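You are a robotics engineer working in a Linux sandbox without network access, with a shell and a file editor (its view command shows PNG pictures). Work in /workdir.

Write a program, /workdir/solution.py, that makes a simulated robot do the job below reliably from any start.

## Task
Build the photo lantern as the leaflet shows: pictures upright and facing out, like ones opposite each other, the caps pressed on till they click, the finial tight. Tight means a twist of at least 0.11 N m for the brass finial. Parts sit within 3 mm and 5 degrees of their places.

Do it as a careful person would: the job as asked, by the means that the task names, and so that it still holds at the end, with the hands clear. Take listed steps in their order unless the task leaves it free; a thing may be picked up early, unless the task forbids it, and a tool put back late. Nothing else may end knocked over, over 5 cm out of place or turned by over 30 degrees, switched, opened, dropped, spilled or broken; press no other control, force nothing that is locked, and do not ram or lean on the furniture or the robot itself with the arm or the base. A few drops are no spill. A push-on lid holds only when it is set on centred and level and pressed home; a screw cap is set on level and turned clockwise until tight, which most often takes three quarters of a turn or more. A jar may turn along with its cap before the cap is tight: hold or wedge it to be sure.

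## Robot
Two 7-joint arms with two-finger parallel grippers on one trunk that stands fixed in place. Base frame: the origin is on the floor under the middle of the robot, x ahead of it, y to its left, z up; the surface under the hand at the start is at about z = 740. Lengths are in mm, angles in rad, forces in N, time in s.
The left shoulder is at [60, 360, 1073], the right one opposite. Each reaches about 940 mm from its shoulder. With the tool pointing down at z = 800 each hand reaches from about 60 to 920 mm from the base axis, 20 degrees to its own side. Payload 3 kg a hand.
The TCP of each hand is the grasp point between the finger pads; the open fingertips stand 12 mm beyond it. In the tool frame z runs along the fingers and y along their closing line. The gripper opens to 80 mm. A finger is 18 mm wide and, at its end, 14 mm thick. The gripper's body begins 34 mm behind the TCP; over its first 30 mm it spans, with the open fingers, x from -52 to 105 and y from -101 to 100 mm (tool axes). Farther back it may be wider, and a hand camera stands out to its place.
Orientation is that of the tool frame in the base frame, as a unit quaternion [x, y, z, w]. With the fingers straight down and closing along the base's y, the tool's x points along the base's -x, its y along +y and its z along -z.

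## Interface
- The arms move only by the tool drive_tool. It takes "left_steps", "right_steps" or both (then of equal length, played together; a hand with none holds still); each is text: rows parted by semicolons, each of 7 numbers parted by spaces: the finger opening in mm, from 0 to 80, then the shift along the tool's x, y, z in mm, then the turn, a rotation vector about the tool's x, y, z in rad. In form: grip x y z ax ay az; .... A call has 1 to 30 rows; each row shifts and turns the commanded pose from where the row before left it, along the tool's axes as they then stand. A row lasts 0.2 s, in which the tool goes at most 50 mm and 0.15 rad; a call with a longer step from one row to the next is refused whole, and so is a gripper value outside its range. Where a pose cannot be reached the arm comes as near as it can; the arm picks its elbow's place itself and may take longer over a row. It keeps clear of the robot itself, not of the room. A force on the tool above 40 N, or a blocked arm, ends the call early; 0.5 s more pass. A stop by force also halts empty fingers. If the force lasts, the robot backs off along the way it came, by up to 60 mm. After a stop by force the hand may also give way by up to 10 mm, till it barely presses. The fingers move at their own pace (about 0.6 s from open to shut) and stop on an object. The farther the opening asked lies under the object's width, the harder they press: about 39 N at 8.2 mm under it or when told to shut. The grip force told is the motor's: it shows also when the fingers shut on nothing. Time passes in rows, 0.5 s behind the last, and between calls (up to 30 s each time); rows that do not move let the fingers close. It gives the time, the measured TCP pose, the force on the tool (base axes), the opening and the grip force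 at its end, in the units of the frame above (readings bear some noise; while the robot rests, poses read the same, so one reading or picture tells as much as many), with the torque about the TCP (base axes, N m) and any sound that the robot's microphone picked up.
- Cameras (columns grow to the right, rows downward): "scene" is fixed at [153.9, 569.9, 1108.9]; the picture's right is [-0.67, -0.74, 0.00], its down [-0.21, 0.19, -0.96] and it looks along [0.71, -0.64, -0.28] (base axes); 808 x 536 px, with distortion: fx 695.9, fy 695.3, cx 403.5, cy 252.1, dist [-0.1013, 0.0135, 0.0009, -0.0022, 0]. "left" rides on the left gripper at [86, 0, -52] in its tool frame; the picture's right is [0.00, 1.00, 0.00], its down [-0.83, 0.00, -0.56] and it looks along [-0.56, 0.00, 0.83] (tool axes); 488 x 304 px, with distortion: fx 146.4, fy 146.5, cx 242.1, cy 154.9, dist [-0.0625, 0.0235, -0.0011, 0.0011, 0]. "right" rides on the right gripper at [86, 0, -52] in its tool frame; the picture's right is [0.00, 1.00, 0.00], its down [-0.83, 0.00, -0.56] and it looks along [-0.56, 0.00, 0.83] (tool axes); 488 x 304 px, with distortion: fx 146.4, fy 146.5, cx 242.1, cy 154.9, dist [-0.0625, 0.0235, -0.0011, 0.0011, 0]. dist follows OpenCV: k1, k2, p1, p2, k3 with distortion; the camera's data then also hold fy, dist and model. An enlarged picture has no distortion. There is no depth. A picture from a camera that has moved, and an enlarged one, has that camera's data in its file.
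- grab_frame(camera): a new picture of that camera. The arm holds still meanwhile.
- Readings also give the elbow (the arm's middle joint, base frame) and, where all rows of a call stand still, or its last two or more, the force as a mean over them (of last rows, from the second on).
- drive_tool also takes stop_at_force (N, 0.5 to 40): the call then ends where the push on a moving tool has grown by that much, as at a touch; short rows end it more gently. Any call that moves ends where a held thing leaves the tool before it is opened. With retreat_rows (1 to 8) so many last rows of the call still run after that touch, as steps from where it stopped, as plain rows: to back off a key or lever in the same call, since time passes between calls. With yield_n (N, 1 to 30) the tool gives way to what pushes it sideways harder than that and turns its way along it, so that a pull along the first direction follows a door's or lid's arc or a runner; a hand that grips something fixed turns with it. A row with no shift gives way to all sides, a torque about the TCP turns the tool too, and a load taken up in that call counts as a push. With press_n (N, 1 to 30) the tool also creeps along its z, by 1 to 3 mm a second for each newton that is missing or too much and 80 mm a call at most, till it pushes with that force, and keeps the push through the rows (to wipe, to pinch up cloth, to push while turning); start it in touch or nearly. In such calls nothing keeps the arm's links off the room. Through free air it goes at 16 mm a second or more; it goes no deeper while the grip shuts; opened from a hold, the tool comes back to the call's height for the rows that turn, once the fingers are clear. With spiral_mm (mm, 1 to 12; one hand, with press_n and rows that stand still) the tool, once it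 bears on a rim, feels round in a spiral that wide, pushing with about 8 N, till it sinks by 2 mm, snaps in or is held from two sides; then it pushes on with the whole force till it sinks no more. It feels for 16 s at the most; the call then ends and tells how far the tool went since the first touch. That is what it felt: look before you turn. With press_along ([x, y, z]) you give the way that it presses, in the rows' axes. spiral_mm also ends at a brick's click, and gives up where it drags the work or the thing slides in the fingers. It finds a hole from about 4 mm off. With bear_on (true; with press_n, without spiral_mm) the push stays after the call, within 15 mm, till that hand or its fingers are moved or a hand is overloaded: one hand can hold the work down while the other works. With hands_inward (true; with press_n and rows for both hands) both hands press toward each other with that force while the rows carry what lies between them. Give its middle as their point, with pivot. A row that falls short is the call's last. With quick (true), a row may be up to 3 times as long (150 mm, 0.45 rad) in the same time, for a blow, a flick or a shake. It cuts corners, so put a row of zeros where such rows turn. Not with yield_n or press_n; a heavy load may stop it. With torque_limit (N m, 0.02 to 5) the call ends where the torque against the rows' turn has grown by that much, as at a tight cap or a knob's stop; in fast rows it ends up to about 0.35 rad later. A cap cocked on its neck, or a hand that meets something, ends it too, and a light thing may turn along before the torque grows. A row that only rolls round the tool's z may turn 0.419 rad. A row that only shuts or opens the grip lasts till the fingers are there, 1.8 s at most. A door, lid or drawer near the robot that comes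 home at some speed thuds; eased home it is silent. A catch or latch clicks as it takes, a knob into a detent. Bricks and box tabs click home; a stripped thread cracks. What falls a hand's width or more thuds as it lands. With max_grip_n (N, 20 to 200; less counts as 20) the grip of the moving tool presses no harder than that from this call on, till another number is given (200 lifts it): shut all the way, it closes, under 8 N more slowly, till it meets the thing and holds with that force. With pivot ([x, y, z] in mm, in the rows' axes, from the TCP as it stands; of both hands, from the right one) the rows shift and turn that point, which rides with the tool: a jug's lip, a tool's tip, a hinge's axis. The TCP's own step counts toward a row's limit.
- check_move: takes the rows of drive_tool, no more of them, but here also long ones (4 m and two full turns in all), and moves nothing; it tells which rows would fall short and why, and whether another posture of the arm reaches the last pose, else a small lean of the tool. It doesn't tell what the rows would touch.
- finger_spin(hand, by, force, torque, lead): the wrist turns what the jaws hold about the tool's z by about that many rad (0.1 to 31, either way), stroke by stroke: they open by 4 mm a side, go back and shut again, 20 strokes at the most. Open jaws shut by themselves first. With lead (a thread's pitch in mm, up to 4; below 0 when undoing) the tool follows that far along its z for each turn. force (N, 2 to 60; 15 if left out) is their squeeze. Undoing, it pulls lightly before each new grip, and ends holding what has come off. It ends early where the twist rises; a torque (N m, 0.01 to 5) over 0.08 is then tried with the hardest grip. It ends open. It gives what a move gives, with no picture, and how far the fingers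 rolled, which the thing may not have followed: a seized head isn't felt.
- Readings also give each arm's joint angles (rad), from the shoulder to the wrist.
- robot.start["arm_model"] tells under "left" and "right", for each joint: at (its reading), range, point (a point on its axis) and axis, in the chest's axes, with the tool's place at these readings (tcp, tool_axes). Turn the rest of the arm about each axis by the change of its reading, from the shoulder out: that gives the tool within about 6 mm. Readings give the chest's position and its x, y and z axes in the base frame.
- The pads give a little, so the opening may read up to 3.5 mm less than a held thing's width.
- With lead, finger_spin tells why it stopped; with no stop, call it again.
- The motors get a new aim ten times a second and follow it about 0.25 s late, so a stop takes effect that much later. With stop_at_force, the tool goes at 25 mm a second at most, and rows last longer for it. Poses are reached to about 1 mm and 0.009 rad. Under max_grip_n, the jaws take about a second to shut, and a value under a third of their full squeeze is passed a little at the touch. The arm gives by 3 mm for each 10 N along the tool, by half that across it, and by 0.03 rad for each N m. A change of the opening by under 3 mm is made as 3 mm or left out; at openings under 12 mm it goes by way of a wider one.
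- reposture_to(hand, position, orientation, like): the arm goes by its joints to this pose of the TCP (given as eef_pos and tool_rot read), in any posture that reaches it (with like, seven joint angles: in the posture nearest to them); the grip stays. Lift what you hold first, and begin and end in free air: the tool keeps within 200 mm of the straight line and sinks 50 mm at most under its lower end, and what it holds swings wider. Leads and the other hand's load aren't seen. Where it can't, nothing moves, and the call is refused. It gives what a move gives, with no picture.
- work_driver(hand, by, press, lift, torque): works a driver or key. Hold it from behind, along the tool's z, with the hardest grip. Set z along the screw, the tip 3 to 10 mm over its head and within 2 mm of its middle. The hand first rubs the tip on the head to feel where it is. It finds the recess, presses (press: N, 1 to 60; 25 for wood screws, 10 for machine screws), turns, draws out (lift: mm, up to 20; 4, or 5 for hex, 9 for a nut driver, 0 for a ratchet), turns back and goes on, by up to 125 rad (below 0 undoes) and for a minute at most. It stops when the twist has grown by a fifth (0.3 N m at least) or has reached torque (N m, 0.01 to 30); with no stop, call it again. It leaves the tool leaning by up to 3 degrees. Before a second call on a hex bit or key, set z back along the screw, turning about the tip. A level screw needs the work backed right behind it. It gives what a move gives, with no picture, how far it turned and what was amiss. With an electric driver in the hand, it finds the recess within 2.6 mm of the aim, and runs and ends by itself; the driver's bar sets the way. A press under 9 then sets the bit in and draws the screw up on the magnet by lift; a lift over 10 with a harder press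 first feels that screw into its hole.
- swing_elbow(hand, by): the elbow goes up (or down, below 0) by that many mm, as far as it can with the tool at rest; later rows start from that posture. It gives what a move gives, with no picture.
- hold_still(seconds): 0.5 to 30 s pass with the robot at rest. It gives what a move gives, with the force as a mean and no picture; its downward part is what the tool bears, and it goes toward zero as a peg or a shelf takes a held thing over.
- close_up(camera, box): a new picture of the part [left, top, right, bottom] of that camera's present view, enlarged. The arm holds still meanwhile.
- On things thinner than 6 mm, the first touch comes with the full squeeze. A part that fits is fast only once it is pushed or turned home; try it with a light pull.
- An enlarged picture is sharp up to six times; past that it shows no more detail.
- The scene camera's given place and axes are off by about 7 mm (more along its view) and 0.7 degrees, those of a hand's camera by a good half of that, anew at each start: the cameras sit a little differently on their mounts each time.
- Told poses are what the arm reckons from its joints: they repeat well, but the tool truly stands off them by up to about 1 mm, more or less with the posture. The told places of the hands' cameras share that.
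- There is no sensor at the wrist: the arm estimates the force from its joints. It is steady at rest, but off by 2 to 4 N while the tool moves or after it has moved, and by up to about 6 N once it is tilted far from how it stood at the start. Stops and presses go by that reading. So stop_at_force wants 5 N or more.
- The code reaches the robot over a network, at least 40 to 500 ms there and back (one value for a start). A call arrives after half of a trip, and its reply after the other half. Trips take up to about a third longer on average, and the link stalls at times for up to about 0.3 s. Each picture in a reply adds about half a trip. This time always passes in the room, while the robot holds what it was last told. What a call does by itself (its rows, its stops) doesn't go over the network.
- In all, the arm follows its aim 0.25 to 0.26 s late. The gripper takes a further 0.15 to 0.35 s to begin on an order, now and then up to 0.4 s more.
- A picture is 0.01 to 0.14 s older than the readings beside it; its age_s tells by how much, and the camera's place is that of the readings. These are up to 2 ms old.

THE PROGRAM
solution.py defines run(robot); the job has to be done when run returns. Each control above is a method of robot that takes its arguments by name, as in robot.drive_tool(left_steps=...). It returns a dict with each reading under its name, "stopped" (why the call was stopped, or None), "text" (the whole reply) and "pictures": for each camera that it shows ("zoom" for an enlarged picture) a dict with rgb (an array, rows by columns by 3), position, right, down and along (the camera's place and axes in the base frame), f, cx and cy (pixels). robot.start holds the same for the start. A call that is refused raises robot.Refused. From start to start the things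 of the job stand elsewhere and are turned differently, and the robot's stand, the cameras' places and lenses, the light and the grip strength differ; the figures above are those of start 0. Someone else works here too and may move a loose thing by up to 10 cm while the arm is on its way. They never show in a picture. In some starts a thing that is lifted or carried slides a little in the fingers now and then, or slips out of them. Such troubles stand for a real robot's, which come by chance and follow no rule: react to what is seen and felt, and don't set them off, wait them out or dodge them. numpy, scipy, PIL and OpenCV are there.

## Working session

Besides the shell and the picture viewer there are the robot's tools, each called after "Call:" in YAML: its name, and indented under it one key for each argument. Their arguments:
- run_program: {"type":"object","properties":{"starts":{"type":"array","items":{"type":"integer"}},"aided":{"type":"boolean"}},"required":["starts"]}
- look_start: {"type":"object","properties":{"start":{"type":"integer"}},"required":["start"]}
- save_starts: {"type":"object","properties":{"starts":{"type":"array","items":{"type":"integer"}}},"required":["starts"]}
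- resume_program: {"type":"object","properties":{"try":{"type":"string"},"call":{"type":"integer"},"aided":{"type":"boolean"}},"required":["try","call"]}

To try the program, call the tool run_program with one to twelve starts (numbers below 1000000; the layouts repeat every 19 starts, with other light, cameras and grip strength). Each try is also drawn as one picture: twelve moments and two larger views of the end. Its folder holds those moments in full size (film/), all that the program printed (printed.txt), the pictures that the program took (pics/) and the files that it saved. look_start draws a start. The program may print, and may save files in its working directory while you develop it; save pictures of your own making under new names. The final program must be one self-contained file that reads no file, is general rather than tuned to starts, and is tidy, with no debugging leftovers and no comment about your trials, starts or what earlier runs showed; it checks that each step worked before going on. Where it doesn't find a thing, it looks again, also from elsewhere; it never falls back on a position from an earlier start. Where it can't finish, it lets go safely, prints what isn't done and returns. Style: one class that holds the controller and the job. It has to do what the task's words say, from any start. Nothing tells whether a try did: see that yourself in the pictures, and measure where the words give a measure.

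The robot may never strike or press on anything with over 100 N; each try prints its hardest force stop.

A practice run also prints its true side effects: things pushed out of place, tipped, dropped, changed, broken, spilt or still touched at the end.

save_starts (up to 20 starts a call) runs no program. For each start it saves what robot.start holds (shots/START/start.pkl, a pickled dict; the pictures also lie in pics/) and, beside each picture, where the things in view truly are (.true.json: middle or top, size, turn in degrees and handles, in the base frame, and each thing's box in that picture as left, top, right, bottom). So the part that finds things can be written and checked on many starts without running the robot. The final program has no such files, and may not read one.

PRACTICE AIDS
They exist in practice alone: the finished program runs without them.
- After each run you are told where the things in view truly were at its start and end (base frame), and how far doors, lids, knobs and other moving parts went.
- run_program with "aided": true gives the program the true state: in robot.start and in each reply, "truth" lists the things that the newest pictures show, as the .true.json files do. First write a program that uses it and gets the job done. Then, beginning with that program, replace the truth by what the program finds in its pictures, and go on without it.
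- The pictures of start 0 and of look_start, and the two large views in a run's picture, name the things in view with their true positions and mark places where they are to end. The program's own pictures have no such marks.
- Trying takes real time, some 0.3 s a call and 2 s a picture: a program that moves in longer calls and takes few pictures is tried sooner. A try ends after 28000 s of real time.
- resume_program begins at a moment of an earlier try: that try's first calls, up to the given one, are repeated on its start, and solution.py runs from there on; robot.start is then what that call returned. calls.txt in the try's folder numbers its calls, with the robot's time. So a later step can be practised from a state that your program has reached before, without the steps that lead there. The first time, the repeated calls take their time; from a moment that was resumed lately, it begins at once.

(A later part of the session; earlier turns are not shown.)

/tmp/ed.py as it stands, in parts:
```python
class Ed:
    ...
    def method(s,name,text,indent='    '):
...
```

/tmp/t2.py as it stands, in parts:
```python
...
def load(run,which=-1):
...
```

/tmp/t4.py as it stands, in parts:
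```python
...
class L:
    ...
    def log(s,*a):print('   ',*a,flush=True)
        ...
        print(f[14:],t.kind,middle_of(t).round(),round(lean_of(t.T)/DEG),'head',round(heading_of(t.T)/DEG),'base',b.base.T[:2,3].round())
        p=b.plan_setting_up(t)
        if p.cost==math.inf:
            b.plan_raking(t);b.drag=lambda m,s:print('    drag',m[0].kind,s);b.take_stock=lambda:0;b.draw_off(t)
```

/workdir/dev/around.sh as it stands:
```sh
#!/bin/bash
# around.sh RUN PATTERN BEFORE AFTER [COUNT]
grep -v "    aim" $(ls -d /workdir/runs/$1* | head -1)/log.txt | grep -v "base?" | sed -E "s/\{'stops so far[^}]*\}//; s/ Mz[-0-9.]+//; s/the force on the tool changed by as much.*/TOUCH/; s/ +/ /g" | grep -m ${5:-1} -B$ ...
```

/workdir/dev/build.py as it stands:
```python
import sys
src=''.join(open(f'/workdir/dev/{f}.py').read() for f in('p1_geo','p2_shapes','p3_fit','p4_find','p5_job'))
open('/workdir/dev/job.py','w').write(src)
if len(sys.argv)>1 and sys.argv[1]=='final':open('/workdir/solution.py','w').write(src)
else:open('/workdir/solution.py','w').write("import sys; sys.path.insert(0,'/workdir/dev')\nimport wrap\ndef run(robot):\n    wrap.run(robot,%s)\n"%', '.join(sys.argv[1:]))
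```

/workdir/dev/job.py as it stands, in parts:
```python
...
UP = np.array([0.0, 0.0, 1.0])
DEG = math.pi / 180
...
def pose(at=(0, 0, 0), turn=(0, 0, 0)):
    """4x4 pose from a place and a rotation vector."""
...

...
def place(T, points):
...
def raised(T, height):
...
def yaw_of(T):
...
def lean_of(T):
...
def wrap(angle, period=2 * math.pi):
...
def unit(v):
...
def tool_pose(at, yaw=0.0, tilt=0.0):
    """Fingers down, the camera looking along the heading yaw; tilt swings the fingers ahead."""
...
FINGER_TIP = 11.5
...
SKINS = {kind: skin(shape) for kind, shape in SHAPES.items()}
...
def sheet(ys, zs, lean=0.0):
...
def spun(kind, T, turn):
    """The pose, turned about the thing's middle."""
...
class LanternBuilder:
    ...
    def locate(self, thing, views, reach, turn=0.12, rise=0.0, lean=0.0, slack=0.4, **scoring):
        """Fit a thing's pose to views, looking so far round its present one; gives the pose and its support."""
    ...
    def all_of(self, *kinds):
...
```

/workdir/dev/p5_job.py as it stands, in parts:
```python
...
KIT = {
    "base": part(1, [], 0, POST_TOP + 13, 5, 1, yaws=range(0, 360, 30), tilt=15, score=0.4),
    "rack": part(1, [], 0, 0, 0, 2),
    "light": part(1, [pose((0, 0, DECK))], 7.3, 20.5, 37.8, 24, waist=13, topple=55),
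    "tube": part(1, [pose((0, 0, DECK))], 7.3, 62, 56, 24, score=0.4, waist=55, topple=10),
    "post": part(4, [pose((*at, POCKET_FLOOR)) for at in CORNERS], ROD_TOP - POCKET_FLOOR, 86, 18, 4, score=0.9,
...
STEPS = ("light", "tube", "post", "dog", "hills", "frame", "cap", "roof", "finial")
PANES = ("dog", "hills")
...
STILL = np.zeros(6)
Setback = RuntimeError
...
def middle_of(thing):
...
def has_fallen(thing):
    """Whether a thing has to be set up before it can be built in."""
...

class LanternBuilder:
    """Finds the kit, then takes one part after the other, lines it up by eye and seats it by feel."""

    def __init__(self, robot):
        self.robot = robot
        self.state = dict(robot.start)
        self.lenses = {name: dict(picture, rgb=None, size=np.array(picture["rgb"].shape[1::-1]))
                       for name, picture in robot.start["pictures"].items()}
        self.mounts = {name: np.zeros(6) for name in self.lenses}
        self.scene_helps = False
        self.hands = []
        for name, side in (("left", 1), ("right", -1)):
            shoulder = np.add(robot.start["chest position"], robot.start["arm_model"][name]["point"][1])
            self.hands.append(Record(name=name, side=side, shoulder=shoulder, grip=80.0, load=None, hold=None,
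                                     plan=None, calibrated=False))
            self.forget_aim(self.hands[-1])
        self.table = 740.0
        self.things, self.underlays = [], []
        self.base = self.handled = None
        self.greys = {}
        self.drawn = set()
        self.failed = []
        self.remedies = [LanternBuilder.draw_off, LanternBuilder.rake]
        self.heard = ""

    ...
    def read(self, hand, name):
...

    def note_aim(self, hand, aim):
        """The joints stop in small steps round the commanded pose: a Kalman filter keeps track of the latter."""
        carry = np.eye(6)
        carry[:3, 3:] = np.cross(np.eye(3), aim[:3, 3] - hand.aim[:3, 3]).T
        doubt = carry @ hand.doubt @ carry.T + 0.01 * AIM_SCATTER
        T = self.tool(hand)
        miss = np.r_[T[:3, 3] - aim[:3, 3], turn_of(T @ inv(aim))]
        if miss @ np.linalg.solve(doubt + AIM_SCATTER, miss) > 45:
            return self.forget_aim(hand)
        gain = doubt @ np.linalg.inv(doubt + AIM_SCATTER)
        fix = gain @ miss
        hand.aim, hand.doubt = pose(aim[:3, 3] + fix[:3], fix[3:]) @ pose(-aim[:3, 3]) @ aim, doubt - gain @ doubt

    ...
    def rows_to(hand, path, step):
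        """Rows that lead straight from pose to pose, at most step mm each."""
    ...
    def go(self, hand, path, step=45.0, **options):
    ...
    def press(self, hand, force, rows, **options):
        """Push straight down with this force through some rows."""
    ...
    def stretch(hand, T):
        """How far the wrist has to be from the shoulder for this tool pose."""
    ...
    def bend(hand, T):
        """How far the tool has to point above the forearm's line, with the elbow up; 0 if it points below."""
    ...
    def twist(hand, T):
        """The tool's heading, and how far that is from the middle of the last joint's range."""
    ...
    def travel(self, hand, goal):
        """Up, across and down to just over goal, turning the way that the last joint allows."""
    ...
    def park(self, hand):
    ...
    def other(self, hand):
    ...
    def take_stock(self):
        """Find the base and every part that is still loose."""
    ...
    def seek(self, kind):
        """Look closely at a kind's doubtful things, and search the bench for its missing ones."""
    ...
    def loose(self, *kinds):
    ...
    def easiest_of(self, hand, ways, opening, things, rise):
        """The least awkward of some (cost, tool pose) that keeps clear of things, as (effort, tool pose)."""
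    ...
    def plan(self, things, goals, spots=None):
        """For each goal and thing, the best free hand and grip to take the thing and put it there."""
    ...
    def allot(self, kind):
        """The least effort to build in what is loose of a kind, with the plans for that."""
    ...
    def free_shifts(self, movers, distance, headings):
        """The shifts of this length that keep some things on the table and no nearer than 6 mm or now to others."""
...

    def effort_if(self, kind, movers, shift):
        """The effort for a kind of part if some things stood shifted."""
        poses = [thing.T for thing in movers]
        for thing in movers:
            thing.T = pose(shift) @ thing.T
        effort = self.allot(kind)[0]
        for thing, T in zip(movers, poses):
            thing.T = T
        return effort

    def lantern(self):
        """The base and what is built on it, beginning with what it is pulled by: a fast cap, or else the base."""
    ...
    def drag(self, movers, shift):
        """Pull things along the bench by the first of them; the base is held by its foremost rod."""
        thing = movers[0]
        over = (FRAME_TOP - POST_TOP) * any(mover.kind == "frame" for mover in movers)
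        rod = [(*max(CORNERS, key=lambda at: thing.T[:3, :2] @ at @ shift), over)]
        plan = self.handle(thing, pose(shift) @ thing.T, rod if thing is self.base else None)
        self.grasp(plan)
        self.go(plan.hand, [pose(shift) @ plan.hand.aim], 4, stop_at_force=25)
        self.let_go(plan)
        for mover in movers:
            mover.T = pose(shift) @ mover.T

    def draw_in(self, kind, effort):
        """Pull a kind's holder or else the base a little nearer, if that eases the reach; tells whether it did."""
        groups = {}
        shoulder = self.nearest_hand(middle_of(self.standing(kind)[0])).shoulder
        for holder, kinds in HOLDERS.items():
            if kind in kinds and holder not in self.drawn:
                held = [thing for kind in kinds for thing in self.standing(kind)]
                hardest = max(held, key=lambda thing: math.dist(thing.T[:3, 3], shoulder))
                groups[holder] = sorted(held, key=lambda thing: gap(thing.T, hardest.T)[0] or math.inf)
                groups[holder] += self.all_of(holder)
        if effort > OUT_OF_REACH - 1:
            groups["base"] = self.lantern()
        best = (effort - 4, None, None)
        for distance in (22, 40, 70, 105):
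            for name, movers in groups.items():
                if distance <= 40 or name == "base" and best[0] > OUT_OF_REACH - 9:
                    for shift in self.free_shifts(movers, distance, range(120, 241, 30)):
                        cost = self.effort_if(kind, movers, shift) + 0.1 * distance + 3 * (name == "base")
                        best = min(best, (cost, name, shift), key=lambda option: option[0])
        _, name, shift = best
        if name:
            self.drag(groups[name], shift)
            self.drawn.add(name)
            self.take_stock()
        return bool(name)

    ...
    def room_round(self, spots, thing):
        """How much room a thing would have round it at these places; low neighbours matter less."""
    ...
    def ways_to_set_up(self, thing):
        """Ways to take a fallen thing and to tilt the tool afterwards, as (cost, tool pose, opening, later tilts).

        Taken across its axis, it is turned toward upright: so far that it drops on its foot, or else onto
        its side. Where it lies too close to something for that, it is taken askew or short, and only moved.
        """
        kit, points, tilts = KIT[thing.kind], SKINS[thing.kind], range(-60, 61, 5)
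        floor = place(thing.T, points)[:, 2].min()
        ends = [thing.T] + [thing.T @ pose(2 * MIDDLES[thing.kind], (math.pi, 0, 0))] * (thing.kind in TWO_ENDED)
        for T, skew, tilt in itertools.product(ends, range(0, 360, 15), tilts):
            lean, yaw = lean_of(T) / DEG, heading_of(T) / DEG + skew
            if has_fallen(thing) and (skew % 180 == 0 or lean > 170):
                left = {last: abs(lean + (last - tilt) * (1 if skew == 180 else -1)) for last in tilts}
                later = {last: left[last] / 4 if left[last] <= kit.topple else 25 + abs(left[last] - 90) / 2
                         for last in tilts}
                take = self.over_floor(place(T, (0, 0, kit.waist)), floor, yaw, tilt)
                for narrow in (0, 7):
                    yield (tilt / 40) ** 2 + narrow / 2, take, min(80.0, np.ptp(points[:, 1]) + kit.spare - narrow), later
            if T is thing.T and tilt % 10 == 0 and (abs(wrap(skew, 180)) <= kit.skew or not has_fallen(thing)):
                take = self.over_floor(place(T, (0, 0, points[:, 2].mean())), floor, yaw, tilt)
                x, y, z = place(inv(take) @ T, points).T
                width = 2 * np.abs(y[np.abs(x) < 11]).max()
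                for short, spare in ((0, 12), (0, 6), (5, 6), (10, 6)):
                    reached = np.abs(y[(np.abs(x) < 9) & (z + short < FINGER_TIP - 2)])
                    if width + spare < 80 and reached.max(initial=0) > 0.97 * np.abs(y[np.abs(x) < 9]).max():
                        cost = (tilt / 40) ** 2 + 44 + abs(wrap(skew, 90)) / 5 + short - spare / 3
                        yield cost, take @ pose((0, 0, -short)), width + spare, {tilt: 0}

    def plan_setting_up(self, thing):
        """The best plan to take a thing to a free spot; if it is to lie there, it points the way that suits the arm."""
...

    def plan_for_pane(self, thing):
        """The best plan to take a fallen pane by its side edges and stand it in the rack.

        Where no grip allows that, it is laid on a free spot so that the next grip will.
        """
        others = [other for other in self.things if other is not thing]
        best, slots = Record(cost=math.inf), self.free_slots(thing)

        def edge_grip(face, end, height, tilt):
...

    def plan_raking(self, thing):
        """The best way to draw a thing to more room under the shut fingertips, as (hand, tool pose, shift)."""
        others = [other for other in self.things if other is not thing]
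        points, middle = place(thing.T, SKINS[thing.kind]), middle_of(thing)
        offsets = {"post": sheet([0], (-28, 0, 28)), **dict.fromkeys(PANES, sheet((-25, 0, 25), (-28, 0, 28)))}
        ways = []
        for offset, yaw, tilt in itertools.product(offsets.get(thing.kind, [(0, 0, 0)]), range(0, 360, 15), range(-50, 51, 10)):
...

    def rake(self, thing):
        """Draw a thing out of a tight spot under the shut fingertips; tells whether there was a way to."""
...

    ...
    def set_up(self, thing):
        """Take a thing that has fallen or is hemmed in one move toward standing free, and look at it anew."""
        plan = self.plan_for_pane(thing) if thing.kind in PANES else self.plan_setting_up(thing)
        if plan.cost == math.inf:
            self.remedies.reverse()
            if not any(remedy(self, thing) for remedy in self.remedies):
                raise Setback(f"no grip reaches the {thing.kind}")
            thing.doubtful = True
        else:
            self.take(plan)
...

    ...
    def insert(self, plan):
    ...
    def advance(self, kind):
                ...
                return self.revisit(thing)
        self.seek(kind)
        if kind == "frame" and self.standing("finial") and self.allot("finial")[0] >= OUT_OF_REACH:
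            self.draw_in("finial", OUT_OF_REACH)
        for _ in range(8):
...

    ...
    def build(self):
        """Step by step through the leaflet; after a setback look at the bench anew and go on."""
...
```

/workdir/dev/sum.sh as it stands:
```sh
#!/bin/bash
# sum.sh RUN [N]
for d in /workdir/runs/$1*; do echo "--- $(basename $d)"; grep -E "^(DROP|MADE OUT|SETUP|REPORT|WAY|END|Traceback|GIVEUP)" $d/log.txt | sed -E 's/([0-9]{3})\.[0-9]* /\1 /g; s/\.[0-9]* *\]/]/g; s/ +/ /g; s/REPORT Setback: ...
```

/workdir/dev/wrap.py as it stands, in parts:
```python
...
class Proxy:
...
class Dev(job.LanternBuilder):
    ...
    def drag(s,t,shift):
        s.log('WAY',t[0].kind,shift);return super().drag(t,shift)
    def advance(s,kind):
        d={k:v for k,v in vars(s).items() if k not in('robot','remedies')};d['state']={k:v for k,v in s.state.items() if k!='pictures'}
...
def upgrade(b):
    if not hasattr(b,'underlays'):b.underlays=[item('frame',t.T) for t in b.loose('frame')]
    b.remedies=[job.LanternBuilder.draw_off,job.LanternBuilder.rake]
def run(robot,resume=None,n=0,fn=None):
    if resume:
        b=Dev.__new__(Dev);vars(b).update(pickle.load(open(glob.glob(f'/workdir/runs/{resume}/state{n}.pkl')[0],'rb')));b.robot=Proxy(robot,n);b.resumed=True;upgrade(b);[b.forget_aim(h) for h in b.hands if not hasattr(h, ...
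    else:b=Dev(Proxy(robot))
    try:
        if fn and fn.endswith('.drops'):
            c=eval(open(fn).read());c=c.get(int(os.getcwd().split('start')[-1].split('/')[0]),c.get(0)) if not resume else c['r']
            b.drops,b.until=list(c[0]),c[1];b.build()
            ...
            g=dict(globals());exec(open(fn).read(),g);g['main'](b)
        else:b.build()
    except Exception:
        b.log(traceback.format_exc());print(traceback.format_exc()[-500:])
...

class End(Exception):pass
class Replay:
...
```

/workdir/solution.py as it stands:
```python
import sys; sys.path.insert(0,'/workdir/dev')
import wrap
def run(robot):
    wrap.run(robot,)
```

```bash
cd /workdir/dev && cat > /tmp/e.py <<'EOF'
import sys;sys.path.insert(0,'/tmp')
from ed import Ed
with Ed('p5_job.py') as e:
    e('''                width = 2 * np.abs(y[np.abs(x) < 11]).max()
                for short, spare in ((0, 12), (0, 6), (5, 6), (10, 6)):
                    reached = np.abs(y[(np.abs(x) < 9) & (z + short < FINGER_TIP - 2)])
                    if width + spare < 80 and reached.max(initial=0) > 0.97 * np.abs(y[np.abs(x) < 9]).max():
                        cost = (tilt / 40) ** 2 + 44 + abs(wrap(skew, 90)) / 5 + short - spare / 3
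                        yield cost, take @ pose((0, 0, -short)), width + spare, {tilt: 0}
''','''                y, z = y[np.abs(x) < 10], z[np.abs(x) < 10]
                for short, spare in ((0, 12), (0, 6), (5, 6), (10, 6)):
                    reached = y[z + short < FINGER_TIP - 2]
                    if np.ptp(y) + spare <= 80 and len(reached) and np.ptp(reached) > 0.97 * np.ptp(y):
                        cost = (tilt / 40) ** 2 + 44 + abs(wrap(skew, 90)) / 5 + short - spare / 3
                        yield cost, take @ pose((0, (y.min() + y.max()) / 2, -short)), np.ptp(y) + spare, {tilt: 0}
''')
    e.method('effort_if','')
    e('''                        cost = self.effort_if(kind, movers, shift) + 0.1 * distance + 3 * (name == "base")
''','''                        with supposing(movers, [pose(shift) @ mover.T for mover in movers]):
                            cost = self.allot(kind)[0] + 0.1 * distance + 3 * (name == "base")
''')
    e('''class LanternBuilder:''','''@contextlib.contextmanager
def supposing(things, poses):
    """For a while, count some things as having other poses."""
    before = [thing.T for thing in things]
    for thing, T in zip(things, poses):
        thing.T = T
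    yield
    for thing, T in zip(things, before):
        thing.T = T


class LanternBuilder:''')
    e.method('plan_raking','''
    def plan_move(self, thing):
        return self.plan_for_pane(thing) if thing.kind in PANES else self.plan_setting_up(thing)

    def ways_to_rake(self, thing):
        """Ways to draw a thing along under the shut fingertips, to most room first, as (hand, tool pose, shift)."""
        def effort(cost, hand, tool):
            return self.easiest_of(hand, [(cost, tool)], 0, others, 30)[0]

        others = [other for other in self.things if other is not thing]
        points, middle, ways = place(thing.T, SKINS[thing.kind]), middle_of(thing), []
        offsets = sheet((-25, 0, 25) if thing.kind in PANES else [0], (-28, 0, 28) if thing.kind in (*PANES, "post") else [0])
        for offset, yaw, tilt in itertools.product(offsets, range(0, 360, 15), range(-50, 51, 10)):
            at = middle + thing.T[:3, :3] @ offset
            top = points[np.linalg.norm(points[:, :2] - at[:2], axis=1) < 9, 2].max(initial=at[2])
            tool = tool_pose((*at[:2], top), yaw * DEG, tilt * DEG) @ pose((-5 * np.sign(tilt), 0, -FINGER_TIP))
            ways += [((tilt / 40) ** 2 + np.linalg.norm(offset) / 15, hand, tool) for hand in self.hands]
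        ways = [way for way in ways if effort(*way) < math.inf]
        rolls = KIT[thing.kind].folds > 4 and has_fallen(thing)
        shifts = [shift for distance in (20, 35, 55, 85) for shift in self.free_shifts([thing], distance, range(0, 360, 20))
                  if not rolls or abs(np.cross(shift, thing.T[:3, 2])[2]) < 22]
        ends = middle[:2] + np.reshape(shifts, (-1, 3))[:, :2]
        merits = self.room_round(ends, thing) - 0.3 * np.maximum(np.abs(ends - (660, 0)) - (0, 300), 0).sum(axis=1)
        for shift in (shifts[k] for k in np.argsort(-merits)):
            efforts = [max(effort(cost, hand, pose(s * shift) @ tool) for s in (0, 0.5, 1)) for cost, hand, tool in ways]
            if min(efforts, default=math.inf) < math.inf:
                yield *ways[np.argmin(efforts)][1:], shift
''')
    e.method('rake','''
    def rake(self, thing, hand, tool, shift):
        self.park(self.other(hand))
        self.handled, hand.grip = thing, 0.0
        self.travel(hand, tool)
        self.go(hand, [raised(tool, 25)], 30)
        self.go(hand, [raised(tool, -4)], 3, stop_at_force=7)
        thing.T, thing.doubtful = self.settled(thing, shift), True
        self.press(hand, 7, [STILL] * 4 + self.rows_to(hand, [pose(shift) @ hand.aim], 4))
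        self.go(hand, [raised(hand.aim, 30)], 10)

    def settled(self, thing, shift):
        """How a thing would lie on the bare table after a shift."""
        T = thing.T
        if thing.kind in PANES:
            normal = math.copysign(1, T[2, 0]) * T[:3, 0]
            T = spun(thing.kind, T, unit(np.cross(normal, UP)) @ T[:3, :3] * math.acos(min(normal[2], 1)))
        return pose(shift + (self.table - place(T, SKINS[thing.kind])[:, 2].min()) * UP) @ T
''')
    e.method('draw_off','''
    def make_room(self, thing):
        """Rake a thing that no grip reaches, or pull the lantern away from it, best so that a grip then reaches it."""
        options, movers, away = [], self.lantern(), self.base.T[:3, 3] - middle_of(thing)
        for n, way in enumerate(itertools.islice(self.ways_to_rake(thing), 8)):
            with supposing([thing], [self.settled(thing, way[2])]):
                options.append((min(self.plan_move(thing).cost, 90) + n, self.rake, (thing, *way)))
        shifts = [shift for distance in (25, 45, 70) for shift in self.free_shifts(movers, distance, range(0, 360, 20))
                  if shift @ unit(away) > 10 and np.linalg.norm(away) < 200]
        for n, shift in enumerate(sorted(shifts, key=lambda shift: 0.5 * max(shift[0], 0) - shift @ unit(away))[:6]):
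            with supposing(movers, [pose(shift) @ mover.T for mover in movers]):
                options.append((min(self.plan_move(thing).cost, 90) + n + 10, self.drag, (movers, shift)))
        if not options:
            raise Setback(f"no grip reaches the {thing.kind}")
        _, remedy, arguments = min(options, key=lambda option: option[0] + 25 * self.remedies.count(option[1]))
        self.remedies.append(remedy)
        remedy(*arguments)
''')
    e('''        plan = self.plan_for_pane(thing) if thing.kind in PANES else self.plan_setting_up(thing)
        if plan.cost == math.inf:
            self.remedies.reverse()
            if not any(remedy(self, thing) for remedy in self.remedies):
                raise Setback(f"no grip reaches the {thing.kind}")
            thing.doubtful = True
''','''        plan = self.plan_move(thing)
        if plan.cost == math.inf:
            self.make_room(thing)
''')
    e("self.remedies = [LanternBuilder.draw_off, LanternBuilder.rake]","self.remedies = []")
    e('''        for mover in movers:
            mover.T = pose(shift) @ mover.T
''','''        for mover in movers:
            mover.T = pose(shift) @ mover.T
        self.take_stock()
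''')
    e('''            self.drag(groups[name], shift)
            self.drawn.add(name)
            self.take_stock()
''','''            self.drag(groups[name], shift)
            self.drawn.add(name)
''')
    e('''        self.seek(kind)
        if kind == "frame"''','''        self.seek(kind)
        self.remedies = self.remedies[-2:]
        if kind == "frame"''') if 0 else None
s=open('/workdir/dev/wrap.py').read()
import re
a=s.index("    def plan_raking");b=s.index("    def note_aim(")
s=s[:a]+'''    def rake(s,thing,hand,tool,shift):
        s.log('SETUP rake',thing.kind,f'{hand.name} at {tool[:3,3]} yaw {s.twist(hand,tool)[0]/DEG:.0f} tilt {math.asin(-tool[2,0])/DEG:.0f} by {shift}')
        if hasattr(s.robot,'start'):super().rake(thing,hand,tool,shift)
'''+s[b:]
a=s.index("    def plan_for_pane");b=s.index("    def rake(")
s=s[:a]+'''    def plan_move(s,thing):
        if inspect.stack(0)[1].function=='make_room':
            p=super().plan_move(thing);s.log(f'  if {middle_of(thing).round()} base {s.base.T[:2,3].round()}: {p.cost:.0f}');return p
        if hasattr(s.robot,'start'):pickle.dump({k:v for k,v in vars(s).items() if k not in('robot','state','remedies')},open(f'setup{s.robot.n}.pkl','wb'))
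        t0=time.time();p=super().plan_move(thing)
        if p.cost==math.inf:s.log('SETUP none',thing.kind);return p
        h=p.hand;T=thing.T@p.take;P=p.put;tl=lambda T:f'yaw {s.twist(h,T)[0]/DEG:.0f} tilt {math.asin(-T[2,0])/DEG:.0f} at {T[:3,3]} str {s.stretch(h,T):.0f} bend {s.bend(h,T)/DEG:.0f}'
        s.log(f'SETUP {thing.kind} {h.name} cost {p.cost:.1f} {tl(T)} > {tl(P)} lean {lean_of(p.origin)/DEG:.0f} {p.host and p.host.kind} ({time.time()-t0:.0f}s)');return p
'''+s[b:]
s=s.replace("b.remedies=[job.LanternBuilder.draw_off,job.LanternBuilder.rake]","b.remedies=[]")
s=s.replace("s.log('WAY',t[0].kind,shift);return super().drag(t,shift)","s.log('WAY',t[0].kind,shift)\n        if hasattr(s.robot,'start'):super().drag(t,shift)")
open('/workdir/dev/wrap.py','w').write(s)
s=open('/tmp/t4.py').read()
s=s[:s.index("        p=b.plan_setting_up")]+'''        p=b.plan_move(t);t0=time.time()
        if p.cost==math.inf:
            try:b.make_room(t)
            except job.Setback as e:print(e)
            print(f'{time.time()-t0:.0f}s')
'''
open('/tmp/t4.py','w').write(s)
EOF
python3 /tmp/e.py && python3 build.py; (python3 /tmp/t4.py '032_start101/setup1038' '033_start101/setup709' > /tmp/o1 2>&1 & python3 /tmp/t4.py '033_start1*/setup172' '033_start106/setup518'  > /tmp/o2 2>&1; wait); cat /tmp/o1 /tmp/o2 | sed -E 's/ str [0-9]+ bend [0-9]+//g; s/([0-9]{3})\.[0-9]* /\1 /g; s/ +/ /g' | cut -c1-150
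```

```text
032_start101/setup1038.pkl dog [844 112 753.] 90 head 10 base [708 34.]
 SETUP none dog
 if [853 58. 742.] base [708 34.]: inf
 if [861 82. 742.] base [708 34.]: inf
 if [850 78. 742.] base [708 34.]: inf
 if [834 58. 742.] base [708 34.]: inf
 if [838 78. 742.] base [708 34.]: inf
 if [840 92. 742.] base [708 34.]: inf
 if [834 95. 742.] base [708 34.]: inf
 if [847 92. 742.] base [708 34.]: inf
 if [844 112 753.] base [673 -26.]: inf
 if [844 112 753.] base [696 -35.]: inf
 if [844 112 753.] base [673 5.]: inf
 if [844 112 753.] base [685 -5.]: inf
 if [844 112 753.] base [700 -10.]: inf
 if [844 112 753.] base [684 26.]: inf
 SETUP rake dog left at [865 140 776.02] yaw -180 tilt -30 by [ 9.55 -54.16 0. ]
21s
033_start101/setup709.pkl hills [832 117 753.] 90 head 2 base [707 34.]
 SETUP none hills
 if [859 69. 741.] base [707 34.]: inf
 if [838 83. 741.] base [707 34.]: inf
 if [849 87. 741.] base [707 34.]: 44
 if [828 97. 741.] base [707 34.]: inf
 if [835 97. 741.] base [707 34.]: 43
 if [859 95. 741.] base [707 34.]: inf
 if [842 100 741.] base [707 34.]: 44
 if [847 104 741.] base [707 34.]: 44
 if [832 117 753.] base [672 -27.]: inf
 if [832 117 753.] base [695 -35.]: inf
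 if [832 117 753.] base [673 5.]: inf
 if [832 117 753.] base [684 -5.]: inf
 if [832 117 753.] base [699 -10.]: inf
 if [832 117 753.] base [688 18.]: inf
 SETUP rake hills left at [802 141 776 ] yaw -75 tilt 30 by [ 17.5 -30.31 0. ]
46s
033_start104/setup172.pkl tube [602 470 768.] 90 head -4 base [713 13.]
 SETUP tube left cost 47.6 yaw -94 tilt -20 at [602 469 767.97] > yaw -30 tilt -20 at [620 220 767.73] lean 90 None (0s)
033_start106/setup518.pkl post [812 -63. 750.] 90 head 162 base [721 21.]
 SETUP none post
 if [832 -63. 750.] base [721 21.]: inf
 if [831 -56. 750.] base [721 21.]: inf
 if [831 -70. 750.] base [721 21.]: 37
 if [828 -50. 750.] base [721 21.]: inf
 if [809 -83. 750.] base [721 21.]: 35
 if [816 -83. 750.] base [721 21.]: 36
 if [828 -76. 750.] base [721 21.]: 36
 if [822 -80. 750.] base [721 21.]: 39
 if [812 -63. 750.] base [698 60.]: 33
 if [812 -63. 750.] base [713 66.]: 34
 if [812 -63. 750.] base [701 38.]: 34
 if [812 -63. 750.] base [708 43.]: 34
 if [812 -63. 750.] base [697 30.]: 34
 if [812 -63. 750.] base [716 46.]: 35
 SETUP rake post right at [812 -64.5 771.26] yaw 90 tilt 30 by [ -3.47 -19.7 0. ]
25s
033_start116/setup172.pkl tube [734 220 769.] 90 head -84 base [714 31.]
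 SETUP tube left cost 47.6 yaw 6 tilt 20 at [733 220 768.59] > yaw -90 tilt 20 at [620 240 768.] lean 90 None (2s)
```

```bash
cd /workdir/dev && for r in 033_start101 032_start101 033_start106 033_start104 033_start116 033_start15; do echo "$r: $(grep -E '^(====|REPORT.*no grip)' /workdir/runs/$r/log.txt | sed -E 's/==== //; s/ real.*//; s/ call /@/; s/REPORT.*/NOGRIP/' | tr '\n' ' ' | cut -c1-700)"; done; sed -n 1,3p /workdir/runs/033_start101/calls.txt | cut -c1-150
```

```text
033_start101: light@79 light@101 light@137 light@165 tube@217 post@251 post@289 post@324 post@359 post@386 dog@452 dog@501 hills@550 hills@577 hills@616 hills@662 hills@699 NOGRIP hills@724 NOGRIP hills@750 NOGRIP hills@778 NOGRIP frame@806 frame@833 frame@905 cap@976 cap@1003 cap@1024 cap@1081 cap@1121 cap@1161 cap@1227 cap@1315 cap@1344 roof@1373 finial@1419 finial@1446 finial@1527 finial@1550 
032_start101: light@79 tube@117 post@153 post@192 post@227 post@262 dog@297 dog@326 NOGRIP dog@465 NOGRIP dog@605 NOGRIP dog@749 NOGRIP dog@888 dog@1038 NOGRIP dog@1055 NOGRIP dog@1097 NOGRIP dog@1141 NOGRIP dog@1183 NOGRIP 
033_start106: light@81 tube@116 tube@140 tube@163 tube@268 post@329 post@367 post@392 post@413 post@481 post@518 NOGRIP post@536 NOGRIP post@576 NOGRIP post@616 NOGRIP dog@656 dog@705 hills@761 hills@809 frame@857 cap@893 cap@936 cap@962 cap@997 cap@1061 cap@1108 cap@1172 cap@1215 roof@1277 roof@1302 roof@1325 finial@1371 
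033_start104: light@81 tube@123 tube@149 NOGRIP tube@187 NOGRIP tube@225 NOGRIP post@265 post@290 post@295 post@330 post@372 dog@414 dog@467 hills@523 hills@570 frame@617 cap@659 cap@697 cap@750 cap@779 cap@831 roof@891 roof@918 roof@941 NOGRIP roof@967 NOGRIP finial@993 
033_start116: light@81 tube@123 tube@149 tube@194 tube@241 post@286 post@330 post@357 post@425 post@460 dog@498 dog@547 hills@596 hills@641 hills@658 frame@716 frame@745 cap@800 cap@840 cap@864 cap@889 cap@910 cap@965 cap@989 cap@1024 cap@1057 cap@1104 roof@1169 finial@1216 finial@1244 
033_start15: light@81 light@108 light@137 tube@172 post@213 post@243 post@290 post@332 post@367 dog@411 dog@486 hills@538 hills@584 frame@639 frame@670 frame@715 frame@737 cap@810 cap@847 cap@881 cap@931 cap@981 NOGRIP cap@1000 NOGRIP cap@1024 NOGRIP cap@1046 NOGRIP roof@1072 roof@1099 finial@1147 finial@1174 
1 1.7 s drive_tool
2 3.4 s drive_tool
3 5.1 s drive_tool
```

```bash
cd /workdir/dev && python3 - <<'EOF'
s=open('/workdir/dev/wrap.py').read()
s=s.replace("""    if resume:
        b=Dev""","""    start=int(os.getcwd().split('start')[-1].split('/')[0].split('_')[0]);until=None
    if isinstance(resume,dict):
        resume,n,until=resume[start];resume=f'{resume}_start{start}'
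    if resume:
        b=Dev""",1)
s=s.replace("c=c.get(int(os.getcwd().split('start')[-1].split('/')[0]),c.get(0)) if not resume else c['r']","c=c.get(start,c.get(0)) if not resume else c['r']")
s=s.replace("        else:b.build()\n    except Exception","        else:\n            if until:b.drops,b.until=[],until\n            b.build()\n    except Exception")
open('/workdir/dev/wrap.py','w').write(s)
EOF
python3 build.py "{101:('033',699,'hills'),106:('033',518,'post'),104:('033',149,'tube'),116:('033',149,'tube'),15:('033',981,'cap')}"; cat ../solution.py
```

```text
import sys; sys.path.insert(0,'/workdir/dev')
import wrap
def run(robot):
    wrap.run(robot,{101:('033',699,'hills'),106:('033',518,'post'),104:('033',149,'tube'),116:('033',149,'tube'),15:('033',981,'cap')})
```

Call:
resume_program:
  try: "033_start101"
  call: 699

```text
start 101: the program ran to its end; ended at 1586 s after 254 calls; force stops 0; side effects: none; picture: runs/034_start101/film.png
truly, at the start (base frame, mm): lantern base middle [707.0, 35.0, 804.0], turned -97.0 degrees; battery tea light middle [680.0, 176.0, 760.0], turned -168.0 degrees; diffuser tube middle [671.0, 267.0, 775.0], turned -169.0 degrees; top frame middle [680.0, -286.0, 752.0], turned -99.0 degrees; lantern roof middle [721.0, -162.0, 766.0], turned -84.0 degrees; corner post middle [827.0, -78.0, 798.0], turned -84.0 degrees; dog picture pane middle [742.0, 308.0, 791.0], turned -89.0 degrees; corner post middle [833.0, -134.0, 798.0], turned -84.0 degrees; hills picture pane middle [745.0, 196.0, 791.0], turned -89.0 degrees; corner post middle [839.0, -190.0, 798.0], turned -84.0 degrees; dog picture pane middle [835.0, 198.0, 791.0], turned -89.0 degrees; corner post middle [845.0, -245.0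, 798.0], turned -84.0 degrees; hills picture pane middle [832.0, 310.0, 791.0], turned -89.0 degrees; push cap middle [591.0, 82.0, 747.0], turned 161.0 degrees; push cap middle [596.0, 47.0, 747.0], turned 152.0 degrees; push cap middle [579.0, 4.0, 747.0], turned 161.0 degrees
truly, at the end (base frame, mm): lantern base middle [661.0, -10.0, 804.0], turned -83.0 degrees; battery tea light middle [661.0, -9.0, 784.0], turned -143.0 degrees; diffuser tube middle [662.0, -10.0, 799.0], turned 138.0 degrees; top frame middle [680.0, -286.0, 752.0], turned -99.0 degrees; lantern roof middle [721.0, -162.0, 766.0], turned -84.0 degrees; corner post middle [700.0, 40.0, 805.0], turned -79.0 degrees; dog picture pane middle [707.0, -5.0, 807.0], turned 97.0 degrees; corner post middle [622.0, -61.0, 805.0], turned 6.0 degrees; hills picture pane middle [850.0, 80.0, 741.0], turned -86.0 degrees; corner post middle [611.0, 28.0, 805.0], turned 7.0 degrees; dog picture pane middle [617.0, -15.0, 807.0], turned -83.0 degrees; corner post middle [712.0, -49.0, 805.0], turned 8.0 degrees; hills picture pane middle [667.0, -55.0, 807.0], turned 8.0 degrees; push cap middle [591.0, 82.0, 747.0], turned 161.0 degrees; push cap middle [582.0, 43.0, 747.0], turned 135.0 degrees; push cap middle [579.0, 4.0, 747.0], turned 161.0 degrees
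gave up hills
The lantern is built.
```

```bash
cd /workdir/dev; ./sum.sh 034; W=170 ./around.sh 034 "SETUP rake" 0 12
```

```text
--- 034_start101
SAW hills at [783 109 791 ] #709 hills [831 117 753 ] lean 90 head 2 sup 0.84 fit105
SETUP none hills
SETUP rake hills left at [802 141 776] yaw -75 tilt 30 by [ 17.5 -30.31 0]
SAW hills at [849 86.72 741 ] #724 hills [849 86.07 752] lean 90 head 1 sup 0.83 fit105
SETUP none hills
SETUP rake hills left at [849 109 775] yaw -15 tilt 20 by [18.79 -6.84 0]
SAW hills at [868 79.23 741 ] #739 hills [851 79.04 741] lean 91 head 3 sup 0.79 fit105
SETUP none hills
WAY base [-35. -60.62 0]
SAW hills at [852 80. 741] #795 hills [851 79.16 741] lean 91 head 3 sup 0.78 fit108
SETUP hills left cost 40.4 yaw -177 tilt -24 at [818 77.4 757] > yaw 60 tilt -25 at [656 308 756] lean 90 None
the hand does not get down to the hills. #801
SAW hills at [852 82. 741] #845 hills [851 78.86 741] lean 91 head 3 sup 0.80 fit111
SETUP hills left cost 40.6 yaw 3 tilt 14 at [818 76.83 756] > yaw -105 tilt 15 at [648 311 756] lean 90 None
the hand does not get down to the hills. #851
SAW hills at [852 80. 741] #895 hills [851 78.82 741] lean 91 head 3 sup 0.78 fit114
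SETUP hills left cost 40.9 yaw -177 tilt -14 at [818 76.68 756] > yaw 60 tilt -15 at [656 308 756] lean 90 None
the hand does not get down to the hills. #901
SAW hills at [852 80. 741] #945 hills [851 78.96 741] lean 91 head 3 sup 0.78 fit117
SETUP hills left cost 43.1 yaw -177 tilt -34 at [868 79.88 757] > yaw 60 tilt -35 at [631 265 757] lean 90 None
the hand does not get down to the hills. #950
GIVEUP hills
REPORT The lantern is built. #953
END real 439 cpu 124
SETUP rake hills left at [802.91 141.3 776.93] yaw -75 tilt 30 by [ 17.5 -30.31 0. ]
#710 t1125.8 l travel<rake n18 p[802.4,141.2,901.2] F[-2.6,3.1,-0.3] w0.0/17.6 q1.40,-1.46 
#711 t1127.9 l rake<rake n6 p[802.9,140.8,801.6] F[-2.0,1.6,-1.4] w0.0/17.5 q1.34,-1.54 
#712 t1131.0 l rake<rake n10 {'stop_at_force': 7} p[803.3,141.6,776.5] F[-3.4,1.2,1.1] w0.0/17.3 q1.31,-1.55 stopped in row 10 (left hand): TOUCH
#713 t1134.5 l press<rake<rake n13 {'press_n': 7} p[822.1,112.7,774.5] F[-2.9,4.6,6.5] w0.0/17.5 q1.14,-1.48 
 TEXT 
#714 t1136.6 l rake<rake n6 p[820.5,110.7,799.2] F[-2.7,1.1,-1.8] w0.0/17.2 q1.18,-1.46 
#715 t1141.8 l travel<examine n21 p[795.6,82.0,900.6] F[-0.7,1.3,1.0] w80.2/0.0 q0.92,0.75 
#716 t1143.4 l raise_elbow<travel<examine<seek<set_up n1 {'by': 100} p[795.7,82.0,900.6] F[-0.7,1.3,1.0] w80.2/0.1 q0.92,0.75 {'left hand out of reach, approached as far 
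 TEXT left hand out of reach, approached as far as the arm can: row 1
#717 t1144.7 l raise_elbow<travel<examine n2 p[795.7,82.0,900.6] F[-0.6,1.3,1.0] w80.2/0.1 q0.92,0.75 
#719 t1148.3 l travel<examine n11 p[802.6,113.5,900.8] F[-0.7,2.5,0.4] w80.2/0.1 q0.98,-0.45 
#721 t1152.0 l travel<examine n11 p[811.8,129.4,901.0] F[-2.1,1.0,-0.1] w80.2/0.0 q0.93,-1.63 
```

```bash
cd /workdir/dev && grep STOCK /workdir/runs/034_start101/log.txt | grep -o "rack([^)]*)"; grep STOCK /workdir/runs/033_start101/log.txt | grep -o "rack([^)]*)" | tr '\n' ' '; W=170 ./around.sh 034 "does not get down" 3 0; python3 - <<'EOF'
from PIL import Image
import glob
f=sorted(glob.glob('/workdir/runs/034_start101/film/*'));print([x.split('/')[-1] for x in f])
ims=[Image.open(x).crop((60,200,600,520)) for x in (f[0],f[-4],f[-2],f[-1])]
o=Image.new('RGB',(1080,640))
for i,m in enumerate(ims):o.paste(m,(540*(i%2),320*(i//2)))
o.save('/tmp/a.png')
EOF
```

```text
rack(786,253,748,1|0.00)
rack(786,253,748,1|0.00)
rack(786,253,748,1|0.00)
rack(786,253,748,1|0.00)
rack(790,253,748,1|0.00) rack(790,253,748,1|0.00) rack(790,253,748,1|0.00) rack(790,253,748,1|0.00) rack(790,253,748,1|0.00) rack(787,253,748,2|0.00) rack(786,253,749,2|0.00) rack(786,253,748,1|0.00) rack(787,253,748,2|0.00) rack(787,253,749,2|0.00) rack(787,253,749,2|0.00) rack(786,253,749,2|0.00) rack(787,252,749,2|0.00) rack(786,252,749,2|0.00) rack(786,253,749,2|0.00) rack(787,253,749,2|0.00) rack(787,253,749,2|0.00) rack(787,253,749,2|0.00) rack(787,253,749,2|0.00) rack(787,253,749,2|0.00) rack(787,252,749,2|0.00) rack(786,253,749,2|0.00) rack(786,252,749,2|0.00) rack(786,252,749,2|0.00)  fit110 locate<follow 0.93 l0.97/122 l0.90/118 thing=[-0.11 0.08 -0.27 0. -0. 1.8 ]
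#800 t1345.1 l straddle<reach_for n1 {'stop_at_force': 9} p[818.7,73.8,766.3] F[-1.3,1.4,-1.0] w80.2/0.0 q1.16,-2.34 
#801 t1347.8 l straddle<reach_for n17 {'stop_at_force': 7} p[818.9,74.9,760.8] F[-3.3,2.0,4.2] w80.2/0.0 q1.16,-2.34 stopped in row 9 (left hand): TOUCH
REPORT Setback: the hand does not get down to the hills. | call 801
['00_0s.png', '01_36s.png', '02_88s.png', '03_131s.png', '04_243s.png', '05_348s.png', '06_545s.png', '07_763s.png', '08_940s.png', '09_1126s.png', '10_1394s.png', '11_1586s.png']
```

View /tmp/a.png

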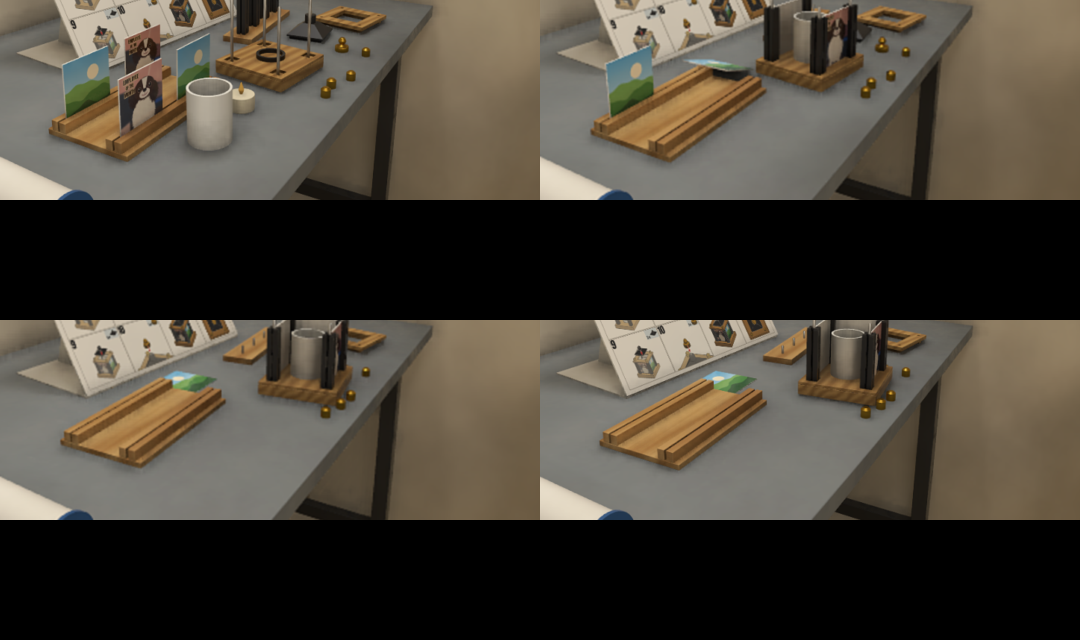

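```bash
cd /workdir/dev && for r in 034_start101 033_start101 033_start15 033_start106 029_start1 029_start102; do grep -h "locate<note_holders" /workdir/runs/$r/log.txt | awk '{printf "%s ",$3}'; echo; done; grep -h "locate<note_holders" /workdir/runs/034_start101/log.txt | head -1 | cut -c1-250; cat /workdir/runs/034_start101/rec.txt
```

```text
0.23 0.21 0.20 0.22 
0.85 0.88 0.88 0.90 0.88 0.73 0.71 0.79 0.70 0.71 0.71 0.72 0.71 0.66 0.68 0.76 0.75 0.77 0.77 0.78 0.78 0.77 0.77 0.75 
0.80 0.78 0.80 0.83 0.88 0.95 0.89 0.93 0.97 0.88 0.97 0.79 0.71 0.93 0.79 0.87 
0.62 0.63 0.62 0.68 0.75 0.58 0.72 0.67 0.72 0.64 0.75 0.76 0.79 0.80 0.76 0.79 0.77 0.74 


  fit108 locate<note_holders 0.23 l0.00/10 l0.03/39 l0.00/25 l0.27/15 l0.37/38 l0.43/21 r0.00/0 r0.00/0 r0.43/28 r0.00/0 r0.00/0 r0.27/15 thing=[13.46 -1.68  0.12  0.   -0.   45.16]
/workdir/rec/1798690532_10059.pkl
```

```bash
cd /workdir/dev && cat > /tmp/t6.py <<'EOF'
import sys;sys.path.insert(0,'/workdir/dev')
from wrap import *
import wrap
class D(Dev):
    def note_holders(s,views):
        pickle.dump((views,s.things,s.table),open('/tmp/rack.pkl','wb'));raise End('got')
R=Replay('034_start101',699)
os.makedirs('/workdir/runs/rep',exist_ok=True);os.chdir('/workdir/runs/rep')
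R.n=0
b=D.__new__(D);vars(b).update(pickle.load(open('/workdir/runs/033_start101/state699.pkl','rb')));b.robot=Proxy(R,699);b.resumed=True;upgrade(b);b.drops=[]
try:b.build()
except End as e:print(e)
EOF
python3 /tmp/t6.py; cat > /tmp/t7.py <<'EOF'
import sys;sys.path.insert(0,'/workdir/dev')
import job,pickle,time
from job import *
np.set_printoptions(precision=2,suppress=True)
b=LanternBuilder.__new__(LanternBuilder);views,b.things,b.table=pickle.load(open('/tmp/rack.pkl','rb'));b.hands=[]
rack=b.all_of('rack')[0];k=rack.T
for off in [(0,0),(-30,0),(0,40),(-40,40),(30,-60),(-60,60)]:
  for reach,turn in((45,.25),(70,.3)):
    rack.T=pose((*off,0))@k;t0=time.time()
    rack.T,s1=b.locate(rack,views,reach,turn);T1=rack.T;rack.T,s2=b.locate(rack,views,12)
    print(off,reach,T1[:2,3],round(s1,2),rack.T[:2,3],round(yaw_of(rack.T)/DEG),round(s2,2),round(time.time()-t0,1))
EOF
python3 /tmp/t7.py
```

```text
got
(0, 0) 45 [801.56 225.74] 0.7 [801.52 225.71] 4 0.68 0.8
(0, 0) 70 [796.77 226.14] 0.28 [801.52 225.71] 4 0.68 0.8
(-30, 0) 45 [796.01 224.2 ] 0.3 [801.52 225.71] 4 0.68 0.8
(-30, 0) 70 [790.21 225.03] 0.39 [801.57 225.72] 4 0.69 0.8
(0, 40) 45 [795.66 307.9 ] 0.17 [794.93 317.04] 4 0.08 0.7
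(0, 40) 70 [796.   224.08] 0.31 [801.53 225.71] 4 0.69 0.8
(-40, 40) 45 [793.3  340.69] 0.1 [792.97 345.74] 4 0.07 0.7
(-40, 40) 70 [790.3  366.61] 0.05 [790.68 374.84] 4 0.04 0.7
(30, -60) 45 [801.55 225.72] 0.68 [801.52 225.71] 4 0.68 0.8
(30, -60) 70 [806.67 225.74] 0.38 [801.55 225.72] 4 0.69 0.8
(-60, 60) 45 [770.24 358.8 ] 0.0 [777.62 368.6 ] 4 0.01 0.7
(-60, 60) 70 [784.21 375.95] 0.01 [791.1  374.25] 4 0.03 0.7
```

```bash
cd /workdir/dev && cat > /tmp/e.py <<'EOF'
import sys;sys.path.insert(0,'/tmp')
from ed import Ed
with Ed('p5_job.py') as e:
    e('''        for rack in self.all_of("rack"):
            T, support = self.locate(rack, views, 12)
            rack.T = T if support > 0.5 else rack.T
''','''        for rack in self.all_of("rack"):
            rack.T = self.trace(rack, views)

    def trace(self, rack, views):
        """Where the rack is: near its last place, or else within a hand's width of that; its last place if unseen."""
        T, support = self.locate(rack, views, 12)
        for x, y in itertools.product((0, -60, 60), repeat=2):
            if support > 0.5:
                break
            for reach, start in ((45, pose((x, y, 0)) @ rack.T), (12, None)):
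                with supposing([rack], [T if start is None else start]):
                    T, support = self.locate(rack, views, reach, 0.12 + reach / 400)
        return T if support > 0.5 else rack.T
''')
    e('''            for reach, start in ((45, pose((x, y, 0)) @ rack.T), (12, None)):
                with supposing([rack], [T if start is None else start]):
                    T, support = self.locate(rack, views, reach, 0.12 + reach / 400)
''','''            T = pose((x, y, 0)) @ rack.T
            for reach, turn in ((45, 0.25), (12, 0.12)):
                with supposing([rack], [T]):
                    T, support = self.locate(rack, views, reach, turn)
''')
    e("known, spent = base.T, self.loose(*STEPS)\n","known, spent = base.T, [thing for thing in self.loose(*STEPS) if not has_fallen(thing)]\n")
    e('''            ways += [((tilt / 40) ** 2 + np.linalg.norm(offset) / 15, hand, tool) for hand in self.hands]
''','''            cost = (tilt / 40) ** 2 + np.linalg.norm(offset) / 15 + (at[2] - middle[2]) / 2
            ways += [(cost, hand, tool) for hand in self.hands if at[2] < middle[2] + 1.5]
''')
    e('''        """Ways to draw a thing along under the shut fingertips, to most room first, as (hand, tool pose, shift)."""
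''','''        """Ways to draw a thing along under the shut fingertips, to most room first, as (hand, tool pose, shift).

        What is propped up is pressed on its lower half, so that the prop stays behind.
        """
''')
    e('''        self.go(hand, [raised(hand.aim, 30)], 10)

''','''        self.go(hand, [raised(hand.aim, 30)], 10)
        self.take_stock()

''')
EOF
python3 /tmp/e.py && python3 build.py "{101:('033',699,'hills'),106:('033',518,'post'),104:('033',149,'tube'),116:('033',149,'tube'),15:('033',981,'cap')}"; python3 /tmp/t4.py '033_start101/setup709' | tail -2
```

```text
    SETUP rake hills left at [803.96 115.51 768.92] yaw -90 tilt 20 by [  3.47 -19.7    0.  ]
22s
```

Call:
resume_program:
  try: "033_start101"
  call: 699

```text
start 101: the program ran to its end; ended at 1414 s after 167 calls; force stops 0; side effects: none; picture: runs/035_start101/film.png
truly, at the start (base frame, mm): lantern base middle [707.0, 35.0, 804.0], turned -97.0 degrees; battery tea light middle [680.0, 176.0, 760.0], turned -168.0 degrees; diffuser tube middle [671.0, 267.0, 775.0], turned -169.0 degrees; top frame middle [680.0, -286.0, 752.0], turned -99.0 degrees; lantern roof middle [721.0, -162.0, 766.0], turned -84.0 degrees; corner post middle [827.0, -78.0, 798.0], turned -84.0 degrees; dog picture pane middle [742.0, 308.0, 791.0], turned -89.0 degrees; corner post middle [833.0, -134.0, 798.0], turned -84.0 degrees; hills picture pane middle [745.0, 196.0, 791.0], turned -89.0 degrees; corner post middle [839.0, -190.0, 798.0], turned -84.0 degrees; dog picture pane middle [835.0, 198.0, 791.0], turned -89.0 degrees; corner post middle [845.0, -245.0, 798.0], turned -84.0 degrees; hills picture pane middle [832.0, 310.0, 791.0], turned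 -89.0 degrees; push cap middle [591.0, 82.0, 747.0], turned 161.0 degrees; push cap middle [596.0, 47.0, 747.0], turned 152.0 degrees; push cap middle [579.0, 4.0, 747.0], turned 161.0 degrees
truly, at the end (base frame, mm): lantern base middle [707.0, 35.0, 804.0], turned -97.0 degrees; diffuser tube middle [708.0, 35.0, 799.0], turned 124.0 degrees; top frame middle [680.0, -286.0, 752.0], turned -99.0 degrees; lantern roof middle [721.0, -162.0, 766.0], turned -84.0 degrees; corner post middle [758.0, 74.0, 805.0], turned -96.0 degrees; dog picture pane middle [753.0, 30.0, 807.0], turned 83.0 degrees; corner post middle [657.0, -4.0, 805.0], turned -8.0 degrees; hills picture pane middle [833.0, 105.0, 741.0], turned -89.0 degrees; corner post middle [669.0, 85.0, 805.0], turned -8.0 degrees; dog picture pane middle [663.0, 40.0, 807.0], turned -97.0 degrees; corner post middle [746.0, -15.0, 805.0], turned -7.0 degrees; hills picture pane middle [701.0, -10.0, 807.0], turned -7.0 degrees; push cap middle [591.0, 82.0, 747.0], turned 161.0 degrees; push cap middle [596.0, 47.0, 747.0], turned 152.0 degrees; push cap middle [579.0, 4.0, 747.0], turned 161.0 degrees; push cap middle [590.0, -111.0, 747.0], turned 174.0 degrees
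gave up hills
The lantern is built.
```

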